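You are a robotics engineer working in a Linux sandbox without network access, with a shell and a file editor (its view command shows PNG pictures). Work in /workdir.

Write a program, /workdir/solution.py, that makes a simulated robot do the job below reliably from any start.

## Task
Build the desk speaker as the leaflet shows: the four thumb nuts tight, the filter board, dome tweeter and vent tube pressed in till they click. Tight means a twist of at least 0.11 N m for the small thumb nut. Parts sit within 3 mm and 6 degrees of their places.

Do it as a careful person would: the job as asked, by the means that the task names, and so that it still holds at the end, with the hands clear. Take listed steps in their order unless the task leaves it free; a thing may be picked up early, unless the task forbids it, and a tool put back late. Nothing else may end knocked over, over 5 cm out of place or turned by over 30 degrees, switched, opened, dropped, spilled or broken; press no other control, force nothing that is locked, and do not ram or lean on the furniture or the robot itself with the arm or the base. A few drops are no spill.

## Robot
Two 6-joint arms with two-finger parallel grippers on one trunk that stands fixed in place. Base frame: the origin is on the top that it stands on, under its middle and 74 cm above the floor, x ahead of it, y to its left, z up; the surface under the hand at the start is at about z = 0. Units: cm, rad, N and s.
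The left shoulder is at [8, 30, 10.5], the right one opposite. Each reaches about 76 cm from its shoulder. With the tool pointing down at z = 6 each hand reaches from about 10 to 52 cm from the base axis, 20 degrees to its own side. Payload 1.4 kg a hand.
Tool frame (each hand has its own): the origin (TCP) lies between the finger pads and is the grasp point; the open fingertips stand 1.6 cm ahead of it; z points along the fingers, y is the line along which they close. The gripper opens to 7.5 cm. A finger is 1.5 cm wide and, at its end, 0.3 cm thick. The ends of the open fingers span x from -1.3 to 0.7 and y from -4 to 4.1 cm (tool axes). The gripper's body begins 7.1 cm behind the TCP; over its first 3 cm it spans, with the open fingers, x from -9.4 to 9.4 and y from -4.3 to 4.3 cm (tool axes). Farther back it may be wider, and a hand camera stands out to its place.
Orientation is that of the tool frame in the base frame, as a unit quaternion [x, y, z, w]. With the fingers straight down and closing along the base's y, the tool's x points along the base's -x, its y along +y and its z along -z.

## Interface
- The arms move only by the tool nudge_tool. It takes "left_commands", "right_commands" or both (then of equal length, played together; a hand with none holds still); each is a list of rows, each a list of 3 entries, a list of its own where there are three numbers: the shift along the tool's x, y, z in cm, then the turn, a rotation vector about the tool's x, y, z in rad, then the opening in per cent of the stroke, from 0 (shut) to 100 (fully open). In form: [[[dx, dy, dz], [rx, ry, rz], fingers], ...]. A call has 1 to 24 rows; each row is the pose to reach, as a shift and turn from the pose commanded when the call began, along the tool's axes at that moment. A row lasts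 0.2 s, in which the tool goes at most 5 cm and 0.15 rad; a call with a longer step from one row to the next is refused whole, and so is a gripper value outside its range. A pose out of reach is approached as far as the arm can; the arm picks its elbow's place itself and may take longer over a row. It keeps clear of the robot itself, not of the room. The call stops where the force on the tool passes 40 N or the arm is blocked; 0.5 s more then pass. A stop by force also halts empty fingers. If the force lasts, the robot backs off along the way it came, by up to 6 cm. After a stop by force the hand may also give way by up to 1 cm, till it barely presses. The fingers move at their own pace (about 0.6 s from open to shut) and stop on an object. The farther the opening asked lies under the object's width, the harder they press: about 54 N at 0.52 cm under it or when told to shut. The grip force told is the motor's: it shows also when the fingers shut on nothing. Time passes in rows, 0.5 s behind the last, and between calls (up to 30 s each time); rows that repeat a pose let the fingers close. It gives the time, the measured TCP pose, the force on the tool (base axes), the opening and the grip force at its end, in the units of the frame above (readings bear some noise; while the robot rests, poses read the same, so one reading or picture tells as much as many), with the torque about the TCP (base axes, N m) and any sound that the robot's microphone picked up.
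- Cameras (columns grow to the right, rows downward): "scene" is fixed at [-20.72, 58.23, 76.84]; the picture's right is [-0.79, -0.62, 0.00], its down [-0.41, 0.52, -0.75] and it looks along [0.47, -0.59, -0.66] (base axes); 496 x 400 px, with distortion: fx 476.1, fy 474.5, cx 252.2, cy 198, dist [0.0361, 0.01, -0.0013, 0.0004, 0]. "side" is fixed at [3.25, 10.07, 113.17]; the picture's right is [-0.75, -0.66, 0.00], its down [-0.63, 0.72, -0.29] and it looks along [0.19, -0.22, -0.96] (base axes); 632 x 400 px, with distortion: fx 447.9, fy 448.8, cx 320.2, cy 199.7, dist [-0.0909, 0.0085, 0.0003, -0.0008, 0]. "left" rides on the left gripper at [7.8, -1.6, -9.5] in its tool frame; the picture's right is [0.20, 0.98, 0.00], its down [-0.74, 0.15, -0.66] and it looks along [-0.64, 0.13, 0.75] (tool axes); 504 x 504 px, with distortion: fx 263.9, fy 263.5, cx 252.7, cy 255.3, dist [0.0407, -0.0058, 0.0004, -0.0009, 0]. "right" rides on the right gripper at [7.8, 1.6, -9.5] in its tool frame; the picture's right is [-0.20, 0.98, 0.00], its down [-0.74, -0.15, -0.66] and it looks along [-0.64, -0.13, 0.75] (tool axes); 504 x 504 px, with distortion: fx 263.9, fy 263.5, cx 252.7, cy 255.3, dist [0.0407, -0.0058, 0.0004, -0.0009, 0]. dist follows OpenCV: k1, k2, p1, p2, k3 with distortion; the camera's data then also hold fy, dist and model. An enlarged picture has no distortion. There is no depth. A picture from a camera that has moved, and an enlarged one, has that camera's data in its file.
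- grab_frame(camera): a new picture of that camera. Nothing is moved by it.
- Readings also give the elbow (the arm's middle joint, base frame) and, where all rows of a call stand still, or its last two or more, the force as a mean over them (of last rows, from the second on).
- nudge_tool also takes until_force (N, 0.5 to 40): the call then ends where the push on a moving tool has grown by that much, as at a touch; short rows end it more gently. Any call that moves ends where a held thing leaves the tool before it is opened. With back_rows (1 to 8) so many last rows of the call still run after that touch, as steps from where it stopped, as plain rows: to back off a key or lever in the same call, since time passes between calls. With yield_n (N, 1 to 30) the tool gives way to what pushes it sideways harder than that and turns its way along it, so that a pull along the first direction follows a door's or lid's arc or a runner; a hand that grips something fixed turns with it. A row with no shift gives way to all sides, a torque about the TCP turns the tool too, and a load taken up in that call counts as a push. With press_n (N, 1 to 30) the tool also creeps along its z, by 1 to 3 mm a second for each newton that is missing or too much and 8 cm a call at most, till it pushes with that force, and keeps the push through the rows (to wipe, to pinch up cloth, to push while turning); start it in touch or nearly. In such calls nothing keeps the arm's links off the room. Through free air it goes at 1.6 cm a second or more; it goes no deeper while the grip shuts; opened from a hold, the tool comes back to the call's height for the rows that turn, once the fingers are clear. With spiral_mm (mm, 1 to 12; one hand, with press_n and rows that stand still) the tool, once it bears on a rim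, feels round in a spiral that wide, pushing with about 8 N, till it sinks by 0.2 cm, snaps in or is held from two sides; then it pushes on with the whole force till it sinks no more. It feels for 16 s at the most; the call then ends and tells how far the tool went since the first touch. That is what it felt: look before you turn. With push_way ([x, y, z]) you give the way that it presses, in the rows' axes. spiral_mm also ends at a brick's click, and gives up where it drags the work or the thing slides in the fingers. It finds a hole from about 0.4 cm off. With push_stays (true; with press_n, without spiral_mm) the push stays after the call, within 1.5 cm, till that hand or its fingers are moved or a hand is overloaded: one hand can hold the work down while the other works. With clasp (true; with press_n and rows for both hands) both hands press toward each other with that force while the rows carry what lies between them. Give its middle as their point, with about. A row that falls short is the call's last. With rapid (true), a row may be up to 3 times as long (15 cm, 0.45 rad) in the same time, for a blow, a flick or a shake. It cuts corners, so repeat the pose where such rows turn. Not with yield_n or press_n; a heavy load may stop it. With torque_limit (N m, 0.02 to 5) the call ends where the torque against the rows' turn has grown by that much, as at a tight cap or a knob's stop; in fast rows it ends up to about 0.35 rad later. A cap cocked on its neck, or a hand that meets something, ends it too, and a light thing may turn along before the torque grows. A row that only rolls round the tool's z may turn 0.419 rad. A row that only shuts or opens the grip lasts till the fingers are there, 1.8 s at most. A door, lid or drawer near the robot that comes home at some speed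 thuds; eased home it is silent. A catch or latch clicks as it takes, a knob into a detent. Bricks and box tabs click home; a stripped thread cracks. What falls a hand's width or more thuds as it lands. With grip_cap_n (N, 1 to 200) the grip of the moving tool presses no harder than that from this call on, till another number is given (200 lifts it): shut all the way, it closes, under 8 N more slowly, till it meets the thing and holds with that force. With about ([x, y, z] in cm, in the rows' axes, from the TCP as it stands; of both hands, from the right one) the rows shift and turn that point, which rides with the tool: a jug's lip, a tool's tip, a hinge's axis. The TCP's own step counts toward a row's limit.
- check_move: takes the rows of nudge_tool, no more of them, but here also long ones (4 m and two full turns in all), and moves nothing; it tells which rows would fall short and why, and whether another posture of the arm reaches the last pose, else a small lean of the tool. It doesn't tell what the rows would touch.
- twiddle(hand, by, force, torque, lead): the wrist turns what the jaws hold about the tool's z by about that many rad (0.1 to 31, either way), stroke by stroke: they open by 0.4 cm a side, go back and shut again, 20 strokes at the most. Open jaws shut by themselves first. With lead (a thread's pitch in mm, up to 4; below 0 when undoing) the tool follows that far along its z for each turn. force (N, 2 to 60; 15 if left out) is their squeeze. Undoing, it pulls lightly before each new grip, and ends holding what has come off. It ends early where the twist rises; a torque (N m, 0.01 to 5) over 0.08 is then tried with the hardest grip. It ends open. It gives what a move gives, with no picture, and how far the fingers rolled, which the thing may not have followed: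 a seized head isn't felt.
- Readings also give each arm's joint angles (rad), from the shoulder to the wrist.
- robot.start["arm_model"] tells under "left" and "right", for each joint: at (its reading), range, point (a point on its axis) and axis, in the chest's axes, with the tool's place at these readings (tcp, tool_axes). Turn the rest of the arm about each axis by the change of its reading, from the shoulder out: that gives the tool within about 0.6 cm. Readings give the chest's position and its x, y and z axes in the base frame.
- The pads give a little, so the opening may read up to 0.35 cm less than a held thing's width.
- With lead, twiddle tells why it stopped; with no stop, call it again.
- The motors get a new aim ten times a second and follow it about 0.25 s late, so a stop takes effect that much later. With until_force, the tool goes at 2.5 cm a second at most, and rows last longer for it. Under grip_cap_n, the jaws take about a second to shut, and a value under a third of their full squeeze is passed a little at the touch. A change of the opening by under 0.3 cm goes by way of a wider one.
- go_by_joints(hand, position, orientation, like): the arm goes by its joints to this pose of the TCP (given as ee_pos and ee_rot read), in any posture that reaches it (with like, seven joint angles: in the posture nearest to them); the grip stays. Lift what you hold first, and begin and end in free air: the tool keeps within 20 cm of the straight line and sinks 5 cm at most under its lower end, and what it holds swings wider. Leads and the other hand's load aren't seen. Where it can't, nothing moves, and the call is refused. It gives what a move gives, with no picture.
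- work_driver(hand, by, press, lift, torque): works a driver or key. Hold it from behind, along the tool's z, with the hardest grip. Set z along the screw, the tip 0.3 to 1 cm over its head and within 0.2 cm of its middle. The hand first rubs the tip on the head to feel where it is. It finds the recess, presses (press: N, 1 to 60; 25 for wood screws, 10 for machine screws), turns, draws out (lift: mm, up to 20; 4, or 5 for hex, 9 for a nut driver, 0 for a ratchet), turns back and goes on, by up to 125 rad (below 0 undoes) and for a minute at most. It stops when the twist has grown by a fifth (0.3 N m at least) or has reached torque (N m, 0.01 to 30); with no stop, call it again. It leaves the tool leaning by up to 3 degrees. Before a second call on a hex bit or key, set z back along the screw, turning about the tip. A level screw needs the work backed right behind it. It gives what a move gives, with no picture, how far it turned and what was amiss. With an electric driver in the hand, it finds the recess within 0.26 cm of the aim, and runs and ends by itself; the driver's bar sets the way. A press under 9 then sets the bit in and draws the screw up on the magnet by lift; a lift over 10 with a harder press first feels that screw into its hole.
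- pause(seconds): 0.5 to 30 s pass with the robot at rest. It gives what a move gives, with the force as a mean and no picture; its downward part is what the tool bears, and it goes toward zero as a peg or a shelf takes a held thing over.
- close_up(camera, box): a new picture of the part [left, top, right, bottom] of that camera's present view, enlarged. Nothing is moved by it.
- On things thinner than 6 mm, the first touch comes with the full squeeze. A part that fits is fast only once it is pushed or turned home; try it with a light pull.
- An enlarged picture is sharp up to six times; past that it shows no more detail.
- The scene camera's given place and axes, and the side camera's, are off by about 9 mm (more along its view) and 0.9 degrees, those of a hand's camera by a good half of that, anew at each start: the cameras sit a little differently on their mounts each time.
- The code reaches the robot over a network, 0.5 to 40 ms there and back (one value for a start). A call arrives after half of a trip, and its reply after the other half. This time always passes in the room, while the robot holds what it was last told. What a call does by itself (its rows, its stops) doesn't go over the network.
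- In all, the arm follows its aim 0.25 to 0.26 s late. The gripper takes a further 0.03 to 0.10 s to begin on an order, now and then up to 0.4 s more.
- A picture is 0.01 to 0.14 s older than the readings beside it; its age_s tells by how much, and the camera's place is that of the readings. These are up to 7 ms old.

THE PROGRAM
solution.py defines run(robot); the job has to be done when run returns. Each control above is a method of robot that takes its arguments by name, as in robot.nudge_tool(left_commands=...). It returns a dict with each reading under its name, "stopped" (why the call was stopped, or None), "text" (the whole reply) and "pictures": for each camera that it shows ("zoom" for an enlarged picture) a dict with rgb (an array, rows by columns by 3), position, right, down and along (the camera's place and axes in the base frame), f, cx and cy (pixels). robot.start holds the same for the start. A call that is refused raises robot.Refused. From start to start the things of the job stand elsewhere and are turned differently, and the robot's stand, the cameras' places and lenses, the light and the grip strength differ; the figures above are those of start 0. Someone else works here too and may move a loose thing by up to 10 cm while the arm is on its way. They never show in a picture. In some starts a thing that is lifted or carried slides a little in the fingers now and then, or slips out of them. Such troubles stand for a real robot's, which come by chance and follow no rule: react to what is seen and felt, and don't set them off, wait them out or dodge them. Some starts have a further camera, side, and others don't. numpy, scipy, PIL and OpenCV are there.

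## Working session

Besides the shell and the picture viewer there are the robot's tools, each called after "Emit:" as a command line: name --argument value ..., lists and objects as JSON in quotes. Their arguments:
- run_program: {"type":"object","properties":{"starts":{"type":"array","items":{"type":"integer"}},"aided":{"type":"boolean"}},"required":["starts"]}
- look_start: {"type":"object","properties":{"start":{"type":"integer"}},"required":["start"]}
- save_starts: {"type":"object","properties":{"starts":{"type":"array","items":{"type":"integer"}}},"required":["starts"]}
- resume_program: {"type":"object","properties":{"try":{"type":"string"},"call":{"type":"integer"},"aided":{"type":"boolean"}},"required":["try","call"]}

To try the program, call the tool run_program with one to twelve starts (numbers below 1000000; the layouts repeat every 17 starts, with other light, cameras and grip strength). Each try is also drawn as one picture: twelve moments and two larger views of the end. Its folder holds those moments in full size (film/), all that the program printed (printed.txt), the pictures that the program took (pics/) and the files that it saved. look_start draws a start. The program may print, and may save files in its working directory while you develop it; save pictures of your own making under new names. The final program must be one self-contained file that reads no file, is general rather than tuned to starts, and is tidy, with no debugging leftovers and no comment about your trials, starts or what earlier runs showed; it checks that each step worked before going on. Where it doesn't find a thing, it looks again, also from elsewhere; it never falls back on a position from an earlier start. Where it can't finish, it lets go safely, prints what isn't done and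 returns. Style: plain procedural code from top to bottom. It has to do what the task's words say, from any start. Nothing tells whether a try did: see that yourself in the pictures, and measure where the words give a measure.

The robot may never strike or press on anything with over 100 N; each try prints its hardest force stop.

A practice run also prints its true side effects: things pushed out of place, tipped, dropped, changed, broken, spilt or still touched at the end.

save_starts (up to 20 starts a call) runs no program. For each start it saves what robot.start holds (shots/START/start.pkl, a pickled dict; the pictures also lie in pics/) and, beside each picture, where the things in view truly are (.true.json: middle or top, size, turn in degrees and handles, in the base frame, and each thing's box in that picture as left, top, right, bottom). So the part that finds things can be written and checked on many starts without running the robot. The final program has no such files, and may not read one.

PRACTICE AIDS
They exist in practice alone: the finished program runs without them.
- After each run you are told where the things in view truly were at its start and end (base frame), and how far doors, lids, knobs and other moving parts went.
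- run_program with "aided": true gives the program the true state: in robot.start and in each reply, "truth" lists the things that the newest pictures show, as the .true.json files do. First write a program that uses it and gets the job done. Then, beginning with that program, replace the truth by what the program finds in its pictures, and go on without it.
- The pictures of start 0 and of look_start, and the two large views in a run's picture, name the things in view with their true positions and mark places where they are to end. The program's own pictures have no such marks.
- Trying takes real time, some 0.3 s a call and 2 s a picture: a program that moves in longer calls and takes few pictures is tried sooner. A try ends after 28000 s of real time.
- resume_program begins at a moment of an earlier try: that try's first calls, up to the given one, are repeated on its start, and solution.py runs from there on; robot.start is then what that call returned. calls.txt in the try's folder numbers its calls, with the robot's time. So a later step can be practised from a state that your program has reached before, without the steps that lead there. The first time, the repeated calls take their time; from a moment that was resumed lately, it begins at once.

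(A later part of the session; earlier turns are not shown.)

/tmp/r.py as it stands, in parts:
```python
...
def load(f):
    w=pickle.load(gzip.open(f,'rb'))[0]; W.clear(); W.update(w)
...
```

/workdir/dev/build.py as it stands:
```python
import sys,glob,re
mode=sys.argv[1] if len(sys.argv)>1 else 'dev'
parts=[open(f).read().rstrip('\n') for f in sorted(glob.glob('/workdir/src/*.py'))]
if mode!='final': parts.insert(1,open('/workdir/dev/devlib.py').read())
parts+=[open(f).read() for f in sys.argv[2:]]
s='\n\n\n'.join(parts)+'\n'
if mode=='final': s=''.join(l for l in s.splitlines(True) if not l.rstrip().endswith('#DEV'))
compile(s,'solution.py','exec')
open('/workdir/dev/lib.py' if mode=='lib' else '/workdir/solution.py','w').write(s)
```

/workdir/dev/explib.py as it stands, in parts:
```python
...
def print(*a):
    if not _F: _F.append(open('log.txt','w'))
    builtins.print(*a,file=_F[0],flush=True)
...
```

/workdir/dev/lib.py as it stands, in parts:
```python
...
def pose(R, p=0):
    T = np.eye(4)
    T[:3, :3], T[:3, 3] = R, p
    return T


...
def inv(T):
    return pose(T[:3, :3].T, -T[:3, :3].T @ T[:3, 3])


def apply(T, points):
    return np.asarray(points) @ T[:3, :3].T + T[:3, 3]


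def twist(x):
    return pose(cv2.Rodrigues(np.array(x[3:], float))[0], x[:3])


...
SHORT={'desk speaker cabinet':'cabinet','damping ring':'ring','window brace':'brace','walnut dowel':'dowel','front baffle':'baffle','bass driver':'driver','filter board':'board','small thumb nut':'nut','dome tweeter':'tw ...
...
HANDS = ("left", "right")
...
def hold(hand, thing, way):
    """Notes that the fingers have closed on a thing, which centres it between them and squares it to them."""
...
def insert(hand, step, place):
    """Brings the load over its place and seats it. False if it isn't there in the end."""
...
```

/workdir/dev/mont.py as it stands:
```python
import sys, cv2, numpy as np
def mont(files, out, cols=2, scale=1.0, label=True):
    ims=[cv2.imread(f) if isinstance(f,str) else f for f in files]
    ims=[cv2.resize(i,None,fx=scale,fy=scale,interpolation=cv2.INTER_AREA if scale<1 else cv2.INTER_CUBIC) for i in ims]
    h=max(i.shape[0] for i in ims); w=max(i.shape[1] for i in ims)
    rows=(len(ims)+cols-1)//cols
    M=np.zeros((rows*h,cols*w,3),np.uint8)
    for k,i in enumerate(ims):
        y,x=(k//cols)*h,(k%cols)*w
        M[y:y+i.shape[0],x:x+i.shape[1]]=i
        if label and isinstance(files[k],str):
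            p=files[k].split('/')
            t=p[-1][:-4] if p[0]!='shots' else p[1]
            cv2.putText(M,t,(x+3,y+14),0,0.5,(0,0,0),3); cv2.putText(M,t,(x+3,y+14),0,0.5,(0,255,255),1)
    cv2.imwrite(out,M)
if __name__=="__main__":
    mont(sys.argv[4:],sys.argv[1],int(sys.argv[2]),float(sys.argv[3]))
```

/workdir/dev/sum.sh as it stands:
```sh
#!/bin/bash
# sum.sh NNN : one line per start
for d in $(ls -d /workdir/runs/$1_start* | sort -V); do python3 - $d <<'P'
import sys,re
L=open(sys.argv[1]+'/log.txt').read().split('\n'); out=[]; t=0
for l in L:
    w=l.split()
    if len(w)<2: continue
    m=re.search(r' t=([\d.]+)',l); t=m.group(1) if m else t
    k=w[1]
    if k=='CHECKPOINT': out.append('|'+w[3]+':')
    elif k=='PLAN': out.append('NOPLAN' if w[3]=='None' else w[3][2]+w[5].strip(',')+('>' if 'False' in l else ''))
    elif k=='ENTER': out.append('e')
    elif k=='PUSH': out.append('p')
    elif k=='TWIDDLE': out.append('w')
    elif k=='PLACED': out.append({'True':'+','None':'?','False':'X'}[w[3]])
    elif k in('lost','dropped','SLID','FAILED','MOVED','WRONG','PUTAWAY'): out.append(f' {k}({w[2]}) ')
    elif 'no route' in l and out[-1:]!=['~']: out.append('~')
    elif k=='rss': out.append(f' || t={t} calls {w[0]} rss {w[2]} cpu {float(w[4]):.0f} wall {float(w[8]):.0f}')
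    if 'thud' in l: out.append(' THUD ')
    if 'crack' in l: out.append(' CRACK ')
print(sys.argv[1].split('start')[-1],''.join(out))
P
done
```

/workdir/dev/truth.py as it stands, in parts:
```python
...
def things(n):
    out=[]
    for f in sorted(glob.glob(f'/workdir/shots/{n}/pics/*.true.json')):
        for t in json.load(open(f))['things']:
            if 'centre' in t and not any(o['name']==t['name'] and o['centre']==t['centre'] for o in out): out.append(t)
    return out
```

```bash
cd /workdir
cat > /tmp/mv.py <<'P'
import pickle,sys,glob,numpy as np,json
np.set_printoptions(precision=1,suppress=True)
for run in sys.argv[1:]:
    c=pickle.load(open(run+'/calls.pkl','rb')); last={}; t=0
    s=int(run.split('start')[-1])
    print('==',run)
    gaps={'left':7.5,'right':7.5}; pos={}
    hist={}
    for n,(name,a,r) in enumerate(c):
        if 'time' in r:
            t=r['time']
            for h in gaps: gaps[h]=r[h+'_finger_gap']; pos[h]=np.array(r[h+'_ee_pos'])
        T=r.get('truth')
        if not T or not r.get('pictures'): continue
        T=T if isinstance(T,list) else T['things']
        for x in T:
            if 'centre' not in x: continue
            p=np.array(x['centre']); near=min([np.linalg.norm(p-v) for v in pos.values()] or [99])
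            H=hist.setdefault(x['name'],[])
            if p[2]-x['size'][2]/2<1.5 and near>9 or 'cabinet' in x['name']:
                if H and min(np.linalg.norm(p-h) for h in H)>0.8 and (t>0 and (len(H)>=4 or not any(k in x['name'] for k in('nut','dowel')))):
                    print('  call',n+1,'t',t,x['name'],p,'tilt',x['tilt'],'from',min(H,key=lambda h:np.linalg.norm(p-h)),'hands',pos['left'],pos['right'])
                if not H or min(np.linalg.norm(p-h) for h in H)>0.8: H.append(p)
P
python3 /tmp/mv.py runs/012_start* runs/013_start* runs/010_start* | cut -c1-220
```

```text
== runs/012_start0
  call 71 t 148.9 filter board [18.3 -6.6  2.5] tilt 0 from [ 46.1 -18.4   1.3] hands [28.8 49.5 26.3] [18.  -6.3 11.9]
  call 96 t 193.4 damping ring [ 19.4 -17.3   2.3] tilt 0 from [ 54.1 -47.3   1.1] hands [28.8 49.5 26.3] [ 34.9 -25.2  10.1]
  call 121 t 235.9 window brace [ 18.8 -11.    4.2] tilt 0 from [ 35.  -25.5   3.6] hands [28.8 49.5 26.3] [ 18.5 -10.6  14. ]
  call 310 t 548.6 bass driver [24.8  6.5  3.5] tilt 0 from [25.   7.4  3.5] hands [28.8 49.7 25.8] [ 24.9 -17.   11.9]
== runs/012_start1
  call 104 t 217.0 filter board [25.3 17.4  2.5] tilt 0 from [50.  17.4  1.3] hands [49.7 -1.5  5.7] [ 35.9 -30.2  26.2]
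  call 125 t 250.0 damping ring [36.1 18.2  2.3] tilt 0 from [50.7 -2.   1.1] hands [35.2  5.2 10.2] [ 35.9 -30.2  26.2]
  call 143 t 277.3 window brace [29.7 17.8  4.2] tilt 0 from [35.   4.5  3.6] hands [30.  18.3 13.4] [ 35.9 -30.2  26.2]
== runs/012_start10
  call 92 t 195.8 filter board [40.4 14.2  2.5] tilt 0 from [ 45.6 -20.4   1.3] hands [46.9 -4.5  6.9] [ 36.6 -30.1  27. ]
  call 114 t 229.7 damping ring [29.7 14.   2.3] tilt 0 from [48.1 -3.4  1.1] hands [34.6  3.3 10.2] [ 36.6 -30.1  27. ]
  call 140 t 275.9 window brace [36.  14.2  4.2] tilt 0 from [35.   4.5  3.6] hands [36.  13.2 13.6] [ 36.5 -30.1  27.1]
  call 408 t 1138.7 small thumb nut [15.7  2.9  0.9] tilt 90 from [24.4 -7.9  0.7] hands [15.3  6.3 14.7] [ 15.1 -36.8  34.2]
== runs/012_start12
== runs/012_start14
  call 14 t 21.7 desk speaker cabinet [33.5 31.   3.6] tilt 0 from [31.1 26.1  3.6] hands [20.4 20.5 14.1] [ 29.  -49.2  25.8]
  call 78 t 176.8 filter board [39.6 31.5  2.6] tilt 0 from [46.4 11.3  1.3] hands [32.8 12.5  5.6] [ 42.1 -22.5  26.1]
  call 98 t 207.5 damping ring [28.8 30.6  2.3] tilt 0 from [32.7 12.6  1.1] hands [28.7 49.4 26. ] [19.3  4.5 23.9]
== runs/012_start3
  call 45 t 84.2 filter board [17.3  2.4  2.5] tilt 0 from [ 45.7 -27.9   1.3] hands [29.  49.8 26.2] [15.9  3.7 12.1]
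  call 48 t 89.5 damping ring [ 36.3 -46.4   1.1] tilt 0 from [ 44.5 -46.1   1.1] hands [29.  49.8 26.2] [ 44.3 -47.    5.9]
  call 72 t 126.3 damping ring [15.  -8.2  2.3] tilt 0 from [ 36.3 -46.4   1.1] hands [29.  49.8 26.2] [ 29.9 -19.9  10. ]
  call 89 t 150.3 window brace [16.3 -1.9  4.2] tilt 0 from [ 30.  -20.5   3.6] hands [29.  49.9 26.2] [15.4 -0.3 14.6]
== runs/012_start4
  call 73 t 151.7 filter board [33.4 18.   2.5] tilt 0 from [19.3 18.5  1.3] hands [30.3 49.1 26.1] [ 53.3 -16.1   5.3]
  call 111 t 217.0 damping ring [33.7 28.8  2.3] tilt 0 from [ 53.9 -15.7   1.1] hands [34.7  4.  10.3] [ 41.9 -22.9  26.2]
  call 141 t 270.7 window brace [33.6 22.4  4.2] tilt 0 from [35.   4.5  3.6] hands [33.4 22.1 13.5] [ 41.9 -22.9  26.2]
== runs/012_start5
  call 66 t 129.4 filter board [25.5 -4.3  2.5] tilt 0 from [40.5 10.3  1.3] hands [24.5 -5.8 11.6] [ 27.8 -49.5  25.7]
  call 90 t 173.8 damping ring [23.9  6.4  2.3] tilt 0 from [47.9 -5.8  1.1] hands [30.9 50.1 27.2] [ 34.5 -15.6  10.1]
  call 112 t 209.3 window brace [24.9  0.1  4.2] tilt 0 from [ 35.  -15.5   3.6] hands [30.9 50.1 27.2] [24.9 -0.4 13.7]
== runs/012_start7
  call 73 t 148.2 filter board [29.  -5.8  2.5] tilt 0 from [ 60.6 -42.1   1.3] hands [28.9 48.9 26.3] [ 51.3 -47.2   5.4]
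  call 92 t 180.3 damping ring [18.4 -4.2  2.3] tilt 0 from [ 51.9 -47.6   1.1] hands [28.9 48.9 26.3] [ 34.9 -25.4   9.9]
  call 117 t 224.6 window brace [24.7 -5.2  4.2] tilt 0 from [ 35.  -25.5   3.6] hands [28.9 48.9 26.3] [24.5 -6.  13.8]
== runs/012_start8
== runs/013_start11
== runs/013_start5
== runs/013_start6
== runs/013_start7
  call 114 t 239.3 front baffle [47.5  3.1  1.3] tilt 0 from [48.  23.7  2.5] hands [28.6 49.1 25.8] [42.  -2.5  6.3]
== runs/010_start0
  call 76 t 163.4 filter board [18.2 -6.6  2.5] tilt 0 from [ 46.1 -18.4   1.3] hands [29.1 49.2 26.2] [ 52.8 -47.2   5.3]
  call 96 t 197.3 damping ring [ 19.3 -17.4   2.3] tilt 0 from [ 54.1 -47.3   1.1] hands [29.1 49.2 26.2] [ 34.7 -25.5   9.6]
== runs/010_start11
== runs/010_start14
  call 81 t 168.9 damping ring [26.4 25.8  2.3] tilt 0 from [32.7 12.6  1.1] hands [35.2  4.4  9.1] [ 28.9 -49.2  25.9]
  call 102 t 202.2 window brace [32.9 26.3  4.2] tilt 0 from [35.   4.5  3.6] hands [22.6 11.8  5.8] [ 28.9 -49.2  25.9]
== runs/010_start3
  call 50 t 90.0 window brace [16.4 -1.9  4.2] tilt 0 from [ 30.  -20.5   3.6] hands [28.8 49.9 26.3] [15.5 -0.6 14.2]
  call 136 t 216.0 walnut dowel [16.6  0.9  2. ] tilt 74 from [29.9 10.7  1.5] hands [28.8 49.9 26.3] [12.2  1.8 21.2]
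== runs/010_start4
== runs/010_start6
```

```bash
cd /workdir; grep -n "PLAN\|CHECKPOINT\|lost\|FOUND nut\|thud\|dropped\|left the" runs/012_start10/log.txt | awk -F'[][]' '$2>300' | cut -c1-200 | head -50; echo; grep -n -B14 -A6 "dropped baffle" runs/012_start0/log.txt | cut -c1-260 | head -60
```

```text
784:[312] CHECKPOINT step 8 call 312 cpu 56 wall 741
785:[312] PLAN driver ('left', 0, 0, 0, True, 0.49)
823:[331] CHECKPOINT step 9 call 331 cpu 58 wall 783
824:[331] PLAN nut ('left', 0, 0, 17, True, 0.49)
870:[359] CHECKPOINT step 10 call 359 cpu 60 wall 1098
871:[359] PLAN nut ('left', 0, 0, 20, True, 0.42)
913:[385] CHECKPOINT step 11 call 385 cpu 63 wall 1520
914:[385] PLAN nut ('right', 0, 0, 2, False, 0.58)
918:[386] PLAN nut ('right', 0, 16, 1, False, 0.81)
920:[386] PLAN nut ('right', 0, 0, 1, False, 0.89)
922:[386] PLAN nut ('right', 0, 16, 2, False, 1.31)
924:[386] PLAN nut ('left', 0, 24, 20, False, 1.18)
953:[403] PLAN nut ('left', 0, 0, 20, True, 0.4)
957:[405] lost nut [14.96  2.86  0.  ]
976:[411] FOUND nut [14.87  2.96 -0.  ] yaw -0 err [-0.83  0.06 -0.2 ] tilt 90
980:[411] PLAN nut ('left', 0, 0, 19, True, 0.6)
986:[414] lost nut [14.87  2.96 -0.  ]
1026:[426] FOUND nut [14.87  2.95 -0.  ] yaw -0 err [-0.83  0.05 -0.2 ] tilt 90
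1030:[426] PLAN nut ('left', 0, 0, 19, True, 0.6)
1036:[429] lost nut [14.87  2.95 -0.  ]
1076:[441] FOUND nut [14.87  2.95 -0.  ] yaw -0 err [-0.83  0.05 -0.2 ] tilt 90
1079:[441] CHECKPOINT step 12 call 441 cpu 84 wall 1683
1080:[441] PLAN nut ('left', 0, 0, 19, True, 0.57)
1086:[444] lost nut [14.87  2.95 -0.  ]
1128:[456] FOUND nut [14.88  2.92 -0.  ] yaw -0 err [-0.82  0.02 -0.2 ] tilt 90
1130:[456] PLAN nut ('left', 0, 0, 19, True, 0.57)
1136:[459] lost nut [14.88  2.92 -0.  ]
1177:[471] FOUND nut [14.88  2.92 -0.  ] yaw -0 err [-0.82  0.02 -0.2 ] tilt 90
1178:[471] PLAN nut ('left', 0, 0, 19, True, 0.57)
1184:[474] lost nut [14.88  2.92 -0.  ]
1202:[480] FOUND nut [14.87  2.96 -0.  ] yaw -0 err [-0.83  0.06 -0.2 ] tilt 90
1206:[480] PLAN nut ('left', 0, 0, 19, True, 0.57)
1212:[483] lost nut [14.87  2.96 -0.  ]
1253:[495] FOUND nut [14.86  2.96 -0.  ] yaw -0 err [-0.84  0.06 -0.2 ] tilt 90
1255:[495] PLAN nut ('left', 0, 0, 19, True, 0.57)
1261:[498] lost nut [14.86  2.96 -0.  ]
1300:[510] FOUND nut [14.87  2.93 -0.  ] yaw -0 err [-0.83  0.03 -0.2 ] tilt 90
1302:[510] PLAN nut ('left', 0, 0, 19, True, 0.57)
1308:[513] lost nut [14.87  2.93 -0.  ]
1325:[519] FOUND nut [14.88  2.95 -0.  ] yaw -0 err [-0.82  0.05 -0.2 ] tilt 90
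1328:[519] PLAN nut ('left', 0, 0, 19, True, 0.57)
1334:[522] lost nut [14.88  2.95 -0.  ]
1352:[528] FOUND nut [14.88  2.95 -0.  ] yaw 0 err [-0.82  0.05 -0.2 ] tilt 90
1356:[528] PLAN nut ('left', 0, 0, 19, True, 0.57)
1362:[531] lost nut [14.88  2.95 -0.  ]
1401:[543] FOUND nut [14.87  2.96 -0.  ] yaw 0 err [-0.83  0.06 -0.2 ] tilt 90
1403:[543] CHECKPOINT step 13 call 543 cpu 120 wall 1936
1404:[543] PLAN tube ('left', 0, 8, 23, True, 0.83)
1448:[567] CHECKPOINT step 14 call 567 cpu 124 wall 1990
1449:[567] PLAN tweeter ('left', 0, 0, 0, True, 0.53)

567-[225] nudge_tool right t=399.3 rows 20  at [ 29.21 -49.26  26.15] lag [-0.26 -0.31  0.19] F [2.5, -0.3, 2.6] gap 2.07 0.1 
568-[225] travel left [ 0.16 -0.11  2.17  0.75  1.64  0.17] 34
569-[226] nudge_tool left t=401.8 rows 10  at [32.8  26.42  6.52] lag [ 0.04 -0.29 -0.16] F [2.3, 0.9, 1.7] gap 4.44 0.1 
570-[227] fit left pic73 baffle loose share 0.91 col 1.00 blur 13.1 d [ 0.4  -0.13  0.06] [-0.5 -0.3  0.2]
571-[228] nudge_tool left t=404.9 rows 12  at [33.22 26.19  2.73] lag [ 0.09 -0.02  0.01] F [-0.8, -0.6, -0.1] gap 4.44 0.0 
572-[229] fit left pic74 baffle loose share 0.80 col 1.00 blur 2.7 d [ 0.01 -0.07  0.04] [ 0.  -0.2  0.1]
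573-[230] nudge_tool left t=407.2 rows 9  at [33.39 26.04  2.36] lag [-0.02  0.09 -0.02] F [-0.5, 0.3, -0.2] gap 4.44 0.1 
574-[230] settle [-0.02  0.1  -0.02] [-0.01  0.02  0.16]
575-[231] nudge_tool left t=409.6 rows 9  at [33.26 26.12  2.26] lag [ 0.1  -0.03  0.08] F [1.2, -0.7, -0.2] gap 4.44 0.1 
576-[231] settle [0.11 0.02 0.09] [-0.01 -0.02 -0.27]
577-[232] nudge_tool left t=411.9 rows 9  at [33.4  26.12  2.28] lag [-0.05 -0.04  0.05] F [-2.2, 0.7, -1.3] gap 4.44 0.0 
578-[232] settle [-0.03  0.02  0.06] [-0.03  0.11 -0.09]
579-[233] nudge_tool left t=413.0 rows 2  at [33.39 26.12  2.27] lag [0.01 0.01 0.01] F [-2.0, 0.0, 0.2] gap 2.91 54.7 
580-[234] nudge_tool left t=414.4 rows 4  at [33.57 26.11  5.98] lag [-0.17  0.03  0.26] F [-0.1, 0.2, -0.5] gap 0.84 0.0 
581:[234] dropped baffle
582-[234] lost baffle [28.99 31.37  4.  ]
583-[234] travel left [-0.   -0.23  1.96  1.39  1.57 -0.03] 18
584-[235] nudge_tool left t=415.4 rows 6  at [33.35 26.26  6.37] lag [-10.22   3.69   7.43] F [1.1, 0.2, 1.1] gap 0.01 39.6 stopped in row 2 (left hand): the held thing left the tool; th
585-[235] travel left [ 0.3  -0.23  1.96  1.39  1.57 -0.03] 17
586-[236] nudge_tool left t=417.2 rows 6  at [22.47 25.24 13.5 ] lag [-0.08 -0.13  0.35] F [-0.1, 0.5, -0.4] gap 0.01 39.5 
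587-[236] scan left 3014.6893666440874
```

```bash
cd /workdir; grep -l "thud\|left the" runs/01[0-3]*/log.txt; grep -h "thud\|left the" runs/01[0-2]*/log.txt | cut -c1-300
```

```text
runs/011_start6/log.txt
runs/012_start0/log.txt
runs/013_start6/log.txt
[286] twiddle right t=614.2 rows 0 {'by': 31, 'force': 20, 'torque': 0.16, 'lead': 1.5} at [22.71 -8.85 12.01] lag  F [0.7, 0.1, 0.3] gap 0.02 0.0 the grip shut on nothing heard: thud fingers rolled: 1.745 strokes: 2
[235] nudge_tool left t=415.4 rows 6  at [33.35 26.26  6.37] lag [-10.22   3.69   7.43] F [1.1, 0.2, 1.1] gap 0.01 39.6 stopped in row 2 (left hand): the held thing left the tool; th
```

```bash
cd /workdir; sed -n 914,958p runs/012_start10/log.txt | cut -c1-220; python3 - <<'P'
import pickle
c=pickle.load(open('/workdir/runs/012_start10/calls.pkl','rb'))
for n in range(384,410):
    r=c[n][2]
    if r.get('truth') and r.get('pictures'):
        t=r['truth']; t=t if isinstance(t,list) else t['things']
        print(n+1,[(x['centre'],x['tilt']) for x in t if 'nut' in x['name'] and 'centre' in x])
c=pickle.load(open('/workdir/runs/012_start0/calls.pkl','rb'))
for n in range(224,245):
    r=c[n][2]
    if r.get('truth') and r.get('pictures'):
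        t=r['truth']; t=t if isinstance(t,list) else t['things']
        print(n+1,[(x['centre'],x['tilt'],x['yaw']) for x in t if 'baffle' in x['name'] and 'centre' in x])
print(c[233][2]['text'])
P
```

```text
[385] PLAN nut ('right', 0, 0, 2, False, 0.58)
[385] travel left [-0.7  -0.17  1.49  1.16  1.58 -0.02] 34
[386] nudge_tool left t=1100.5 rows 14  at [29.57 49.48 25.52] lag [-0.02  0.37  0.18] F [0.8, -0.5, 1.2] gap 2.61 0.1 
[386] travel right [ 0.48  0.44  1.58  1.08  1.58 -0.09] no route
[386] PLAN nut ('right', 0, 16, 1, False, 0.81)
[386] travel right [0.38 0.87 0.86 1.08 1.61 0.07] no route
[386] PLAN nut ('right', 0, 0, 1, False, 0.89)
[386] travel right [0.45 0.43 1.58 1.08 1.58 0.14] no route
[386] PLAN nut ('right', 0, 16, 2, False, 1.31)
[386] travel right [ 0.37  0.87  0.86  1.09  1.54 -0.19] no route
[386] PLAN nut ('left', 0, 24, 20, False, 1.18)
[386] travel right [ 0.01 -0.17  1.48  1.19  1.6  -0.03] no route
[386] travel right [ 0.01  0.06  1.27  1.17  1.6  -0.03] no route
[386] travel right [ 0.21  0.06  1.27  1.17  1.6  -0.03] no route
[386] travel right [ 0.51  0.06  1.27  1.17  1.6  -0.03] no route
[386] travel left [ 0.99  0.85  0.93  0.87  1.55 -0.06] 67
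[387] nudge_tool left t=1110.5 rows 23  at [ 37.18 -13.53   4.95] lag [-1.12 -0.36 -0.6 ] F [-4.0, 5.8, -1.3] gap 3.0 0.1 
[388] fit left pic125 nut loose share 0.81 col 0.94 blur 13.0 d [-0.12 -0.15  0.02] [-0. -0. -0.]
[389] nudge_tool left t=1113.2 rows 10  at [ 37.02 -14.43   3.25] lag [-0.99 -0.11 -0.67] F [-1.0, 1.0, 0.7] gap 3.0 0.1 
[390] fit left pic126 nut loose share 0.09 col 0.77 blur 12.2 d [-0.03 -0.1   0.08] [-0.  -0.1 -0. ]
[391] nudge_tool left t=1116.1 rows 10  at [ 36.13 -14.47   1.99] lag [-0.09 -0.05  0.23] F [1.2, -2.0, 1.8] gap 3.0 0.1 
[391] settle [-0.09 -0.05  0.22] [-0.15  0.07  0.03]
[392] nudge_tool left t=1118.4 rows 9  at [ 36.13 -14.36   1.99] lag [-0.09 -0.17  0.23] F [-2.7, 2.6, 1.2] gap 3.0 0.1 
[392] settle [-0.09 -0.17  0.22] [ 0.33 -0.36  0.07]
[393] nudge_tool left t=1120.7 rows 9  at [ 35.83 -14.34   2.04] lag [ 0.21 -0.17  0.19] F [-1.6, 1.0, -0.5] gap 3.0 0.0 
[393] settle [ 0.21 -0.19  0.17] [ 0.09 -0.5  -0.12]
[394] nudge_tool left t=1121.8 rows 2  at [ 35.84 -14.34   2.06] lag [-0.01  0.   -0.02] F [0.2, 0.7, -0.4] gap 1.37 53.7 
[395] nudge_tool left t=1123.3 rows 5  at [ 35.84 -14.37   6.14] lag [-0.04 -0.   -0.09] F [-1.9, 2.7, -1.7] gap 1.37 54.2 
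[396] fit left pic127 nut held share 0.33 col 0.87 blur 8.1 d [ 0.24 -0.45 -0.02] [-3.  -1.7 -0.1]
[396] fit left pic127 nut held share 0.35 col 0.88 blur 25.8 d [ 0.54 -0.83 -0.25] [-7.6 -5.4 -0.1]
[396] travel left [ 1.28 -0.1   2.2   0.62  1.56 -0.04] 48
[397] nudge_tool left t=1126.5 rows 11  at [14.92  4.08  5.17] lag [-0.17 -0.12 -0.01] F [1.2, -2.9, 0.5] gap 1.37 54.0 
[398] fit left pic128 nut held share 0.36 col 0.92 blur 3.0 d [-0.01 -0.07 -0.03] [-0.5  0.2 -0. ]
[398] fit left pic128 nut held share 0.38 col 0.91 blur 25.0 d [ 0.16 -0.25 -0.17] [2.3 1.4 0.1]
[399] nudge_tool left t=1129.5 rows 10  at [14.7   4.04  2.77] lag [ 0.06 -0.04 -0.01] F [0.3, -0.1, -0.4] gap 1.37 53.8 
[400] nudge_tool left t=1131.0 rows 5  at [14.75  3.89  2.07] lag [ 0.01  0.11 -0.31] F [-0.7, 0.3, 2.7] gap 1.37 54.7 
[401] nudge_tool left t=1131.7 rows 1  at [14.72  3.87  2.09] lag [ 0.03  0.02 -0.02] F [0.0, 0.8, -0.3] gap 1.37 53.6 
[402] nudge_tool left t=1132.8 rows 2  at [14.73  3.86  2.09] lag [ 0.01  0.02 -0.02] F [-0.8, 1.4, 0.7] gap 2.55 0.1 
[403] nudge_tool left t=1134.2 rows 4  at [14.71  3.95  5.87] lag [-0.03 -0.11  0.25] F [-1.6, 2.8, -2.6] gap 2.55 0.2 
[403] PLAN nut ('left', 0, 0, 20, True, 0.4)
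[403] travel left [ 1.29  0.26  1.83  0.98  1.57 -0.04] 21
[404] nudge_tool left t=1136.0 rows 6  at [14.94  2.81  4.88] lag [ 0.09  0.07 -0.4 ] F [0.1, 0.4, 0.0] gap 2.96 0.0 
[405] fit left pic129 nut loose share 0.25 col 0.77 blur 22.7 d [-0.14  0.16  0.  ] [-0.  0. -0.]
[405] lost nut [14.96  2.86  0.  ]
[406] fit left pic130 cabinet loose share 0.96 col 1.00 blur 4.0 d [ 0.02 -0.05  0.03] [ 0. -0. -0.]
385 [([24.0, 8.2, 7.0], 3), ([44.7, 8.4, 7.0], 3), ([23.9, 19.8, 7.1], 3), ([47.9, 14.2, 1.5], 0), ([37.1, -14.8, 0.7], 0), ([54.3, -11.9, 0.7], 0), ([26.4, 17.3, 9.8], 0), ([26.5, 10.7, 9.9], 0)]
388 [([24.0, 8.2, 7.0], 3), ([44.7, 8.4, 7.0], 3), ([23.9, 19.8, 7.1], 3), ([47.9, 14.2, 1.5], 0), ([37.1, -14.8, 0.7], 0), ([54.3, -11.9, 0.7], 0), ([26.4, 17.3, 9.8], 0), ([26.5, 10.7, 9.9], 0)]
390 [([24.0, 8.2, 7.0], 3), ([44.7, 8.4, 7.0], 3), ([23.9, 19.8, 7.1], 3), ([47.9, 14.2, 1.5], 0), ([36.7, -15.2, 0.9], 36), ([54.3, -11.9, 0.7], 0), ([26.4, 17.3, 9.8], 0), ([26.5, 10.7, 9.9], 0)]
396 [([24.0, 8.2, 7.0], 3), ([44.7, 8.4, 7.0], 3), ([23.9, 19.8, 7.1], 3), ([47.9, 14.2, 1.5], 0), ([37.0, -15.1, 5.0], 92), ([54.3, -11.9, 0.7], 0), ([26.4, 17.3, 9.8], 0), ([26.5, 10.7, 9.9], 0)]
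398 [([24.0, 8.2, 7.0], 3), ([44.7, 8.4, 7.0], 3), ([23.9, 19.8, 7.1], 3), ([47.9, 14.2, 1.5], 0), ([15.8, 3.3, 4.0], 91), ([54.3, -11.9, 0.7], 0), ([26.4, 17.3, 9.8], 0), ([26.5, 10.7, 9.9], 0)]
405 [([24.0, 8.2, 7.0], 3), ([44.7, 8.4, 7.0], 3), ([23.9, 19.8, 7.1], 3), ([47.9, 14.2, 1.5], 0), ([15.7, 2.9, 0.9], 90), ([54.3, -11.9, 0.7], 0), ([26.4, 17.3, 9.8], 0), ([26.5, 10.7, 9.9], 0)]
406 [([24.0, 8.2, 7.0], 3), ([44.7, 8.4, 7.0], 3), ([23.9, 19.8, 7.1], 3), ([47.9, 14.2, 1.5], 0), ([15.7, 2.9, 0.9], 90), ([54.3, -11.9, 0.7], 0), ([26.4, 17.3, 9.8], 0), ([26.5, 10.7, 9.9], 0)]
408 [([24.0, 8.2, 7.0], 3), ([44.7, 8.4, 7.0], 3), ([23.9, 19.8, 7.1], 3), ([47.9, 14.2, 1.5], 0), ([15.7, 2.9, 0.9], 90), ([54.3, -11.9, 0.7], 0), ([26.4, 17.3, 9.8], 0), ([26.5, 10.7, 9.9], 0)]
227 [([28.8, 31.6, 1.9], 3, -177.0)]
229 [([28.8, 31.6, 1.9], 3, -177.0)]
237 [([29.0, 31.5, 1.9], 3, -177.0)]
239 [([29.0, 31.5, 1.9], 3, -177.0)]
241 [([29.0, 31.5, 1.9], 3, -177.0)]
time: 414.4
left_ee_pos: [33.61, 26.33, 6.19]
left_ee_rot: [-0.017, 0.986, 0.007, 0.165]
left_ft_force: [-0.1, 0.2, -0.5]
left_moment: [-0.01, -0.06, 0.02]
left_finger_gap: 0.84
left_grasp_force: 0.0
left_joint angles: [0.145, -0.08, 0.0, 2.15, 0.747, 1.637, 0.169]
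left_elbow: [5.85, 30.0, 36.59]
right_ee_pos: [29.38, -49.17, 26.63]
right_ee_rot: [0.335, 0.89, -0.107, 0.291]
right_ft_force: [1.2, 0.4, 0.4]
right_moment: [0.04, 0.02, -0.02]
right_finger_gap: 2.07
right_grasp_force: 0.1
right_joint angles: [-0.681, -0.171, 0.0, 1.482, 1.203, 1.59, 0.033]
right_elbow: [4.06, -28.55, 36.59]
left joints allow a turn about the tool's z of: [2.269, -1.92]
chest position: [-0.01, 0.01, 10.51]
chest axes: [[1.0, 0.0, 0.0], [0.0, 1.0, 0.0], [0.0, 0.0, 1.0]]
```

```bash
cd /workdir; python3 dev/build.py lib; cat > /tmp/dr.py <<'P'
import sys,pickle; sys.path.insert(0,'/workdir/dev')
from lib import *
def P(r,h): return pose(Rotation.from_quat(r[h+'_ee_rot']).as_matrix(), r[h+'_ee_pos'])
run=sys.argv[1]; s=int(run.split('start')[-1])
c=pickle.load(open(run+'/calls.pkl','rb')); st=pickle.load(open(f'/workdir/shots/{s}/start.pkl','rb'))
h=sys.argv[2]; C=P(st,h); seq=[]
for n,(name,a,r) in enumerate(c):
    if name=='twiddle' and a['hand']==h: break
    if name!='nudge_tool' or h+'_commands' not in a: continue
    row=a[h+'_commands'][-1]; C=C@twist(np.r_[row[0],row[1]]); M=P(r,h)
    odd=r['stopped'] or 'reach' in r['text']
    seq.append((n+1,C.copy(),M,odd,len(a[h+'_commands']),r[h+'_grasp_force']))
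    if odd: C=M.copy()
segs=[[]]
for e in seq:
    if e[3]: segs.append([])
    else: segs[-1].append(e)
from scipy.optimize import least_squares
for g in segs[:int(sys.argv[3])]:
    if len(g)<5: continue
    def res(x): return np.array([np.r_[M[:3,3]-(twist(x)@C)[:3,3], 20*Rotation.from_matrix(M[:3,:3]@(twist(x)@C)[:3,:3].T).as_rotvec()] for n,C,M,*_ in g])
    x=least_squares(lambda x:res(x).ravel(),np.zeros(6),loss='soft_l1',f_scale=.3).x
    print('seg',g[0][0],g[-1][0],'E',x[:3],np.degrees(x[3:]))
    for e,rr in zip(g,res(x)): print('  ',e[0],'rows',e[4],'grip',e[5],e[2][:3,3].round(0),rr[:3],np.degrees(rr[3:]/20).round(1))
P
python3 /tmp/dr.py runs/012_start5 right 2 | head -90
```

```text
seg 7 84 E [-0.32 -0.05  0.11] [0.06 0.32 0.2 ]
   7 rows 4 grip 0.1 [ 34. -30.  14.] [ 0.29  0.03 -0.  ] [ 0.1  0.1 -0. ]
   8 rows 2 grip 0.1 [ 34. -30.  14.] [0.3  0.01 0.01] [ 0.1 -0.  -0. ]
   10 rows 2 grip 0.1 [ 34. -30.  14.] [ 0.22 -0.02  0.02] [ 0.1 -0.1 -0.1]
   12 rows 10 grip 0.2 [ 29. -49.  26.] [-0.04  0.13 -0.27] [ 0.2  0.5 -0.2]
   20 rows 17 grip 0.2 [18. -0. 20.] [ 0.22 -0.1   0.06] [ 0.2 -0.4 -0.4]
   22 rows 7 grip 0.1 [25. -7. 22.] [ 0.14  0.1  -0.24] [-0.6 -0.1 -0.3]
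   24 rows 7 grip 0.2 [24. 12. 21.] [ 0.26 -0.33 -0.07] [-0.5  0.  -0.5]
   26 rows 10 grip 0.1 [18.  0. 20.] [ 0.28  0.28 -0.12] [-0.1 -0.  -0.4]
   28 rows 16 grip 0.1 [ 31. -31.  17.] [ 0.26 -0.01  0.04] [-0.2 -0.5  0.2]
   29 rows 16 grip 0.0 [ 12. -46.  14.] [ 0.13 -0.14  0.08] [-0.3 -0.3  0.2]
   31 rows 9 grip 0.1 [ 28. -50.  26.] [-0.36 -0.   -0.1 ] [ 0.1  0.1 -0.3]
   68 rows 18 grip 0.0 [47. -6.  6.] [-0.05  0.16  0.55] [ 0.5 -0.6 -0.1]
   70 rows 11 grip 0.0 [48. -6.  3.] [-0.12 -0.02  0.13] [-0.  -0.1 -0.2]
   71 rows 9 grip 0.2 [48. -6.  2.] [-0.15 -0.02 -0.04] [-0.1  0.  -0. ]
   72 rows 9 grip 0.0 [48. -6.  2.] [-0.14 -0.02 -0.04] [-0.1  0.1 -0.1]
   73 rows 2 grip 50.3 [48. -6.  2.] [-0.1   0.01  0.1 ] [-0.1 -0.  -0.1]
   74 rows 5 grip 49.9 [48. -6.  6.] [-0.17 -0.04 -0.11] [-0.4  0.2 -0.1]
   76 rows 15 grip 50.6 [24.  6. 11.] [-0.27 -0.06  0.07] [ 0.1  0.2 -0.1]
   79 rows 9 grip 50.1 [24.  6. 11.] [-0.1   0.01 -0.  ] [-0.3 -0.1 -0.1]
   80 rows 12 grip 49.6 [24.  6.  6.] [-0.08 -0.03 -0.13] [-0.1  0.1  0.2]
   82 rows 9 grip 49.9 [24.  6.  6.] [-0.11 -0.    0.01] [-0.1  0.  -0.1]
   83 rows 9 grip 50.3 [24.  6.  6.] [-0.13 -0.   -0.02] [-0.1 -0.1 -0. ]
   84 rows 5 grip 50.0 [24.  6.  5.] [-0.09  0.09  0.37] [ 0.2 -0.2 -0. ]
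seg 86 108 E [ 0.04  0.06 -0.06] [0.07 0.01 0.04]
   86 rows 2 grip 0.0 [24.  6.  4.] [-0.03 -0.08  0.05] [-0.1 -0.  -0. ]
   87 rows 6 grip 0.0 [24.  6. 10.] [ 0.   -0.03 -0.41] [-0.5  0.2  0.1]
   89 rows 11 grip 0.1 [ 34. -16.  10.] [-0.1   0.04  0.35] [ 0.1 -0.3  0.3]
   91 rows 11 grip 0.0 [ 35. -16.   7.] [0.03 0.05 0.01] [ 0. -0. -0.]
   93 rows 9 grip 0.1 [ 35. -16.   6.] [ 0.01  0.03 -0.03] [0.  0.1 0.1]
   94 rows 2 grip 49.8 [ 35. -16.   6.] [ 0.01  0.02 -0.03] [0.  0.1 0.1]
   95 rows 5 grip 50.1 [ 35. -16.  10.] [-0.1   0.03 -0.37] [-0.2  0.6  0.1]
   97 rows 11 grip 49.9 [25. -1. 15.] [ 0.04 -0.12  0.4 ] [ 0.4 -0.3 -0. ]
   100 rows 9 grip 49.8 [25. -0. 14.] [ 0.08  0.04 -0.03] [-0.   0.2 -0.1]
   102 rows 9 grip 50.7 [25. -0. 13.] [ 0.01  0.04 -0.04] [ 0.  -0.1 -0.1]
   103 rows 5 grip 50.4 [25. -0. 13.] [-0.    0.02  0.73] [ 0.4 -0.6 -0.3]
   104 rows 3 grip 50.2 [25. -0. 14.] [-0.04 -0.03 -0.06] [ 0.  -0.3 -0.2]
   105 rows 9 grip 50.4 [25. -0. 14.] [ 0.1   0.02 -0.06] [-0.   0.1 -0. ]
   107 rows 11 grip 49.9 [25. -1. 13.] [ 0.02 -0.   -0.08] [-0.2 -0.1  0.1]
   108 rows 24 grip 49.9 [25. -0. 12.] [-0.03 -0.04 -0.02] [-0.   0.3 -0.1]
```

```bash
cd /workdir; dev/sum.sh 012; cat > /tmp/slide.py <<'P'
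# true pose of the held part relative to the read tool, over a hold
import sys,pickle; sys.path.insert(0,'/workdir/dev')
from lib import *
def P(r,h): return pose(Rotation.from_quat(r[h+'_ee_rot']).as_matrix(), r[h+'_ee_pos'])
for run in sys.argv[1:]:
    c=pickle.load(open(run+'/calls.pkl','rb')); last=None; hold={h:[] for h in HANDS}
    def flush(h):
        H=hold[h]; hold[h]=[]
        if len(H)>1 and (max(x[3] for x in H)>4 or np.ptp([x[2] for x in H],axis=0).max()>0.9): print(run.split('/')[-1],h,H[0][1],[(x[0],x[3]) for x in H],np.ptp([x[2] for x in H],axis=0))
    for n,(name,a,r) in enumerate(c):
        if 'time' in r:
            last=r
            for h in HANDS:
                if r[h+'_grasp_force']<5: flush(h)
        if last and r.get('pictures') and r.get('truth'):
            T=r['truth']; T=T if isinstance(T,list) else T['things']
            for h in HANDS:
                if last[h+'_grasp_force']>5 and last[h+'_finger_gap']>.3:
                    M=P(last,h); L=[x for x in T if 'centre' in x and x['name'] in SHORT and 'cabinet' not in x['name']]
                    if L:
                        x=min(L,key=lambda x:np.linalg.norm(x['centre']-M[:3,3]))
                        if np.linalg.norm(x['centre']-M[:3,3])<7: hold[h].append((n+1,x['name'],apply(inv(M),x['centre']),x['tilt']))
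P
python3 /tmp/slide.py runs/012_start* runs/013_start* | cut -c1-330
```

```text
0 |0:r16ep?|1:r16 SLID(ring) ep+|2:r0eep+|3:r0 lost(dowel) r0ep+|4:r0ep+|5:r0~r0ep+|6:r0~r0~r0ep?|7:l16 dropped(baffle)  lost(baffle) l8l8l8l8l16r24 lost(baffle) r16 FAILED(7)  || t=556.7 calls [311] rss 196 cpu 48 wall 728
1 ~|0:~l8ep+|1:l24ep+|2:l0ep+|3:l16ep+|4:l8epp+|5:l0ep+|6:r16e SLID(dowel) eeeeeeee SLID(dowel) l0epppepppepppepppeeeeepppl0ep+|7:l24l24l24l24l24l24l24l24 FAILED(7)  || t=779.5 calls [493] rss 195 cpu 62 wall 967
3 |0:r16ep?|1:r0 lost(ring) r0 lost(ring) r0ep?|2:r0 SLID(brace) ep+|3:r0ep+|4:r8ep+|5:r8ep+|6:r0ep+|7:l8l8l8l8~ FAILED(7)  || t=333.8 calls [207] rss 189 cpu 35 wall 442
4 |0:l0ep?|1:r16>l8ep+|2:l0eeep+|3:l24ep+|4:l24ep+|5:r24epp?|6:l0 lost(dowel) l0 lost(dowel) l0 lost(dowel) l0 lost(dowel) l0 lost(dowel) l0 lost(dowel) l0 lost(dowel) l0 lost(dowel)  FAILED(6) |7:l40l16l40l16l40l16l24> lost(baffle) l16 FAILED(7)  || t=1138.0 calls [586] rss 223 cpu 156 wall 1405
5 |0:l16ep+|1:r16ep?|2:r8eep+|3:r8epp+|4:r24~r24ep+|5:r0ep+|6:r8ep+|7:l8l8l8l8l8l0ep+|8:l0l0ep+|9:r0epwww+|10:r0>l0epwww+|11:r0epwww+|12:r24>l0epwww+|13:r8eppp+|14:l8ep+ || t=1331.0 calls [493] rss 198 cpu 65 wall 1862
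7 |0:r24>r0~r0ep+|1:r16ep+|2:r0eep+|3:r0ep+|4:r0ep+|5:r0ep+|6:r8ep+|7:l8l0 FAILED(7)  || t=403.0 calls [224] rss 195 cpu 39 wall 517
8 |0:r8>~ FAILED(0) ~ || t=60.0 calls [34] rss 192 cpu 16 wall 91
10 ~|0:r0>l0eep+|1:l24ep+|2:l0eep+|3:l0epppepppeppp+|4:l0ep+|5:l32ep+|6:~ FAILED(6) |7:l16l16ep+|8:l0ep+|9:l0epwww+|10:l0epwww+|11:r0>~r16>~r0>~r16>~l24>~l0 lost(nut) l0 lost(nut) l0 lost(nut)  FAILED(11) |12:l0 lost(nut) l0 lost(nut) l0 lost(nut) l0 lost(nut) l0 lost(nut) l0 lost(nut) l0 lost(nut) l0 lost(nut)  FAILED(12) |13:l8ep+|14:l0ep+ || t=1500.8 calls [590] rss 222 cpu 126 wall 2047
12 |0:r16~ FAILED(0) ~ || t=94.0 calls [46] rss 192 cpu 20 wall 131
14  lost(dowel)  lost(brace)  lost(tube) |0:l24eeep?|1:l0ep+|2: lost(nut)  lost(nut)  FAILED(2) |3:l0eppp+|4:l0epppepppeppp+|5:r24>l8epppeppp+|6:l32eep+|7:l24l16l24l16l24l24l24l24 FAILED(7)  || t=635.3 calls [373] rss 195 cpu 100 wall 828
012_start0 right walnut dowel [(193, 1), (197, 0)] [1.76 0.11 0.66]
012_start0 right walnut dowel [(210, 0), (213, 1), (214, 1), (216, 1)] [0.39 1.53 0.5 ]
012_start1 right walnut dowel [(214, 1), (216, 1), (217, 1), (219, 1), (226, 1), (233, 8), (238, 8), (245, 8), (252, 8), (258, 8), (264, 8), (269, 8), (275, 7)] [0.24 0.47 0.63]
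012_start10 right filter board [(54, 1), (56, 1)] [0.44 1.37 0.46]
012_start10 left filter board [(70, 1), (72, 1), (73, 1), (76, 0), (83, 0)] [1.04 1.13 0.25]
012_start10 left window brace [(122, 0), (124, 1), (125, 1), (127, 0), (134, 0)] [1.39 1.47 0.06]
012_start10 left walnut dowel [(148, 0), (150, 1), (151, 1), (153, 0), (157, 0), (159, 0)] [1.07 0.59 0.14]
012_start10 left front baffle [(298, 1), (301, 1), (302, 1), (304, 1)] [1.15 1.02 0.3 ]
012_start10 left bass driver [(319, 1), (321, 2), (322, 2), (325, 0)] [0.43 1.91 0.06]
012_start10 left small thumb nut [(340, 0), (342, 1), (343, 1), (345, 1)] [1.34 0.85 0.13]
012_start10 left small thumb nut [(396, 92), (398, 91)] [0.35 0.03 0.4 ]
012_start3 right filter board [(32, 1), (35, 1), (36, 1), (39, 0)] [1.3  1.41 0.33]
012_start3 right damping ring [(58, 0), (60, 1), (61, 1), (64, 0)] [0.58 2.59 0.31]
012_start3 right window brace [(78, 1), (80, 2), (81, 2), (83, 0)] [1.33 0.88 1.03]
012_start3 right walnut dowel [(137, 1), (139, 1), (140, 1), (142, 0)] [0.62 0.99 0.36]
012_start3 right walnut dowel [(157, 0), (159, 1), (160, 1), (162, 1)] [0.91 1.16 0.64]
012_start4 left filter board [(55, 0), (58, 1), (59, 1), (62, 1)] [1.47 1.   0.87]
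012_start4 left damping ring [(96, 0), (98, 1), (99, 1), (102, 0)] [0.28 1.21 0.03]
012_start5 left filter board [(54, 1), (56, 1), (57, 1), (60, 1)] [1.34 0.21 0.32]
012_start5 left bass driver [(277, 0), (279, 1), (280, 1), (283, 0)] [0.77 1.79 0.11]
012_start5 left small thumb nut [(349, 1), (351, 1), (352, 1), (354, 1)] [1.23 0.52 0.3 ]
012_start5 right small thumb nut [(377, 0), (379, 1), (380, 1), (382, 1), (388, 0)] [0.94 0.65 1.13]
012_start5 left small thumb nut [(423, 1), (425, 1), (426, 1), (428, 1)] [1.17 0.19 0.24]
012_start5 left dome tweeter [(479, 1), (481, 1), (482, 1), (484, 1)] [0.38 2.82 0.29]
013_start11 left front baffle [(110, 1), (112, 7), (113, 7), (115, 6), (122, 3), (126, 1)] [0.15 0.56 0.33]
013_start5 left front baffle [(103, 1), (105, 1), (106, 1), (108, 1)] [1.65 1.57 0.31]
013_start5 left bass driver [(121, 0), (123, 0), (124, 0), (127, 0)] [0.67 1.7  0.09]
013_start5 left small thumb nut [(174, 0), (176, 0), (178, 0), (180, 0), (182, 0), (184, 0), (186, 0), (188, 0), (190, 0), (192, 0), (194, 0), (196, 0), (198, 0), (200, 0), (202, 0), (204, 0), (206, 0), (208, 0), (210, 0)] [1.19 3.15 0.57]
013_start6 left front baffle [(104, 2), (106, 2), (107, 2), (109, 2), (116, 0)] [1.6  1.81 0.27]
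013_start6 left bass driver [(131, 2), (133, 1), (134, 1), (137, 1)] [0.12 1.77 0.7 ]
013_start7 right small thumb nut [(193, 0), (196, 0), (199, 0), (202, 0), (205, 0), (208, 0), (211, 0), (214, 0), (217, 0), (220, 0), (223, 0), (225, 0), (227, 0), (229, 0), (231, 0), (233, 0), (235, 0), (237, 0), (239, 0)] [1.28 0.61 0.64]
```

```bash
cd /workdir; cat dev/truth.py; python3 - <<'P'
import sys; sys.path.insert(0,'dev')
from truth import things
for n in range(17):
    T=things(n); print(n,[(t['name'][:12],t.get('centre'),t.get('size'),t.get('yaw')) for t in T if t['name'] not in ('desk speaker cabinet','damping ring','window brace','walnut dowel','bass driver','filter board','small thumb nut','dome tweeter','bass vent tube')])
P
python3 dev/mont.py /tmp/a.png 3 1 shots/2/pics/*scene.png shots/13/pics/*scene.png shots/9/pics/*scene.png shots/10/pics/*scene.png shots/8/pics/*scene.png shots/3/pics/*scene.png
```

```text
import json,glob,numpy as np
SHORT={'desk speaker cabinet':'cabinet','damping ring':'ring','window brace':'brace','walnut dowel':'dowel','front baffle':'baffle','bass driver':'driver','filter board':'board','small thumb nut':'nut','dome tweeter':'tweeter','bass vent tube':'tube'}
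def things(n):
    out=[]
    for f in sorted(glob.glob(f'/workdir/shots/{n}/pics/*.true.json')):
        for t in json.load(open(f))['things']:
            if 'centre' in t and not any(o['name']==t['name'] and o['centre']==t['centre'] for o in out): out.append(t)
    return out
0 [('front baffle', [28.8, 31.6, 1.9], [23.0, 14.0, 2.6], -177.0), ('leaflet', [65.9, -2.7, 13.3], [42.0, 19.3, 26.5], -90.0)]
1 [('front baffle', [54.9, 60.0, 2.5], [23.0, 14.0, 2.6], -141.0)]
2 [('front baffle', [65.6, -12.6, 2.0], [23.0, 14.0, 2.6], -178.0)]
3 [('front baffle', [43.0, 28.7, 2.5], [23.0, 14.0, 2.6], -90.0)]
4 [('front baffle', [53.5, 59.7, 2.5], [23.0, 14.0, 2.6], -131.0)]
5 [('front baffle', [48.0, 33.7, 2.5], [23.0, 14.0, 2.6], -90.0), ('leaflet', [66.4, 4.0, 13.3], [42.0, 19.3, 26.5], -90.0)]
6 [('front baffle', [50.6, 42.6, 2.5], [23.0, 14.0, 2.6], 158.0)]
7 [('front baffle', [48.0, 23.7, 2.5], [23.0, 14.0, 2.6], -90.0)]
8 [('front baffle', [49.9, 61.8, 2.5], [23.0, 14.0, 2.6], 63.0), ('leaflet', [65.2, 22.3, 13.3], [42.0, 19.3, 26.5], -88.0)]
9 [('front baffle', [67.1, 22.8, 2.5], [23.0, 14.0, 2.6], -34.0)]
10 [('front baffle', [50.7, 59.4, 2.5], [23.0, 14.0, 2.6], -78.0)]
11 [('front baffle', [48.0, 53.7, 2.5], [23.0, 14.0, 2.6], -90.0)]
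12 [('front baffle', [49.4, 61.6, 2.5], [23.0, 14.0, 2.6], -104.0)]
13 [('front baffle', [73.7, -18.0, 2.5], [23.0, 14.0, 2.6], -180.0)]
14 [('front baffle', [40.8, 66.2, 2.2], [23.0, 14.0, 2.6], -88.0)]
15 [('front baffle', [54.1, 59.6, 2.4], [23.0, 14.0, 2.6], -167.0)]
16 [('front baffle', [48.0, 53.7, 2.5], [23.0, 14.0, 2.6], -90.0), ('leaflet', [66.4, 24.0, 13.3], [42.0, 19.3, 26.5], -90.0)]
```

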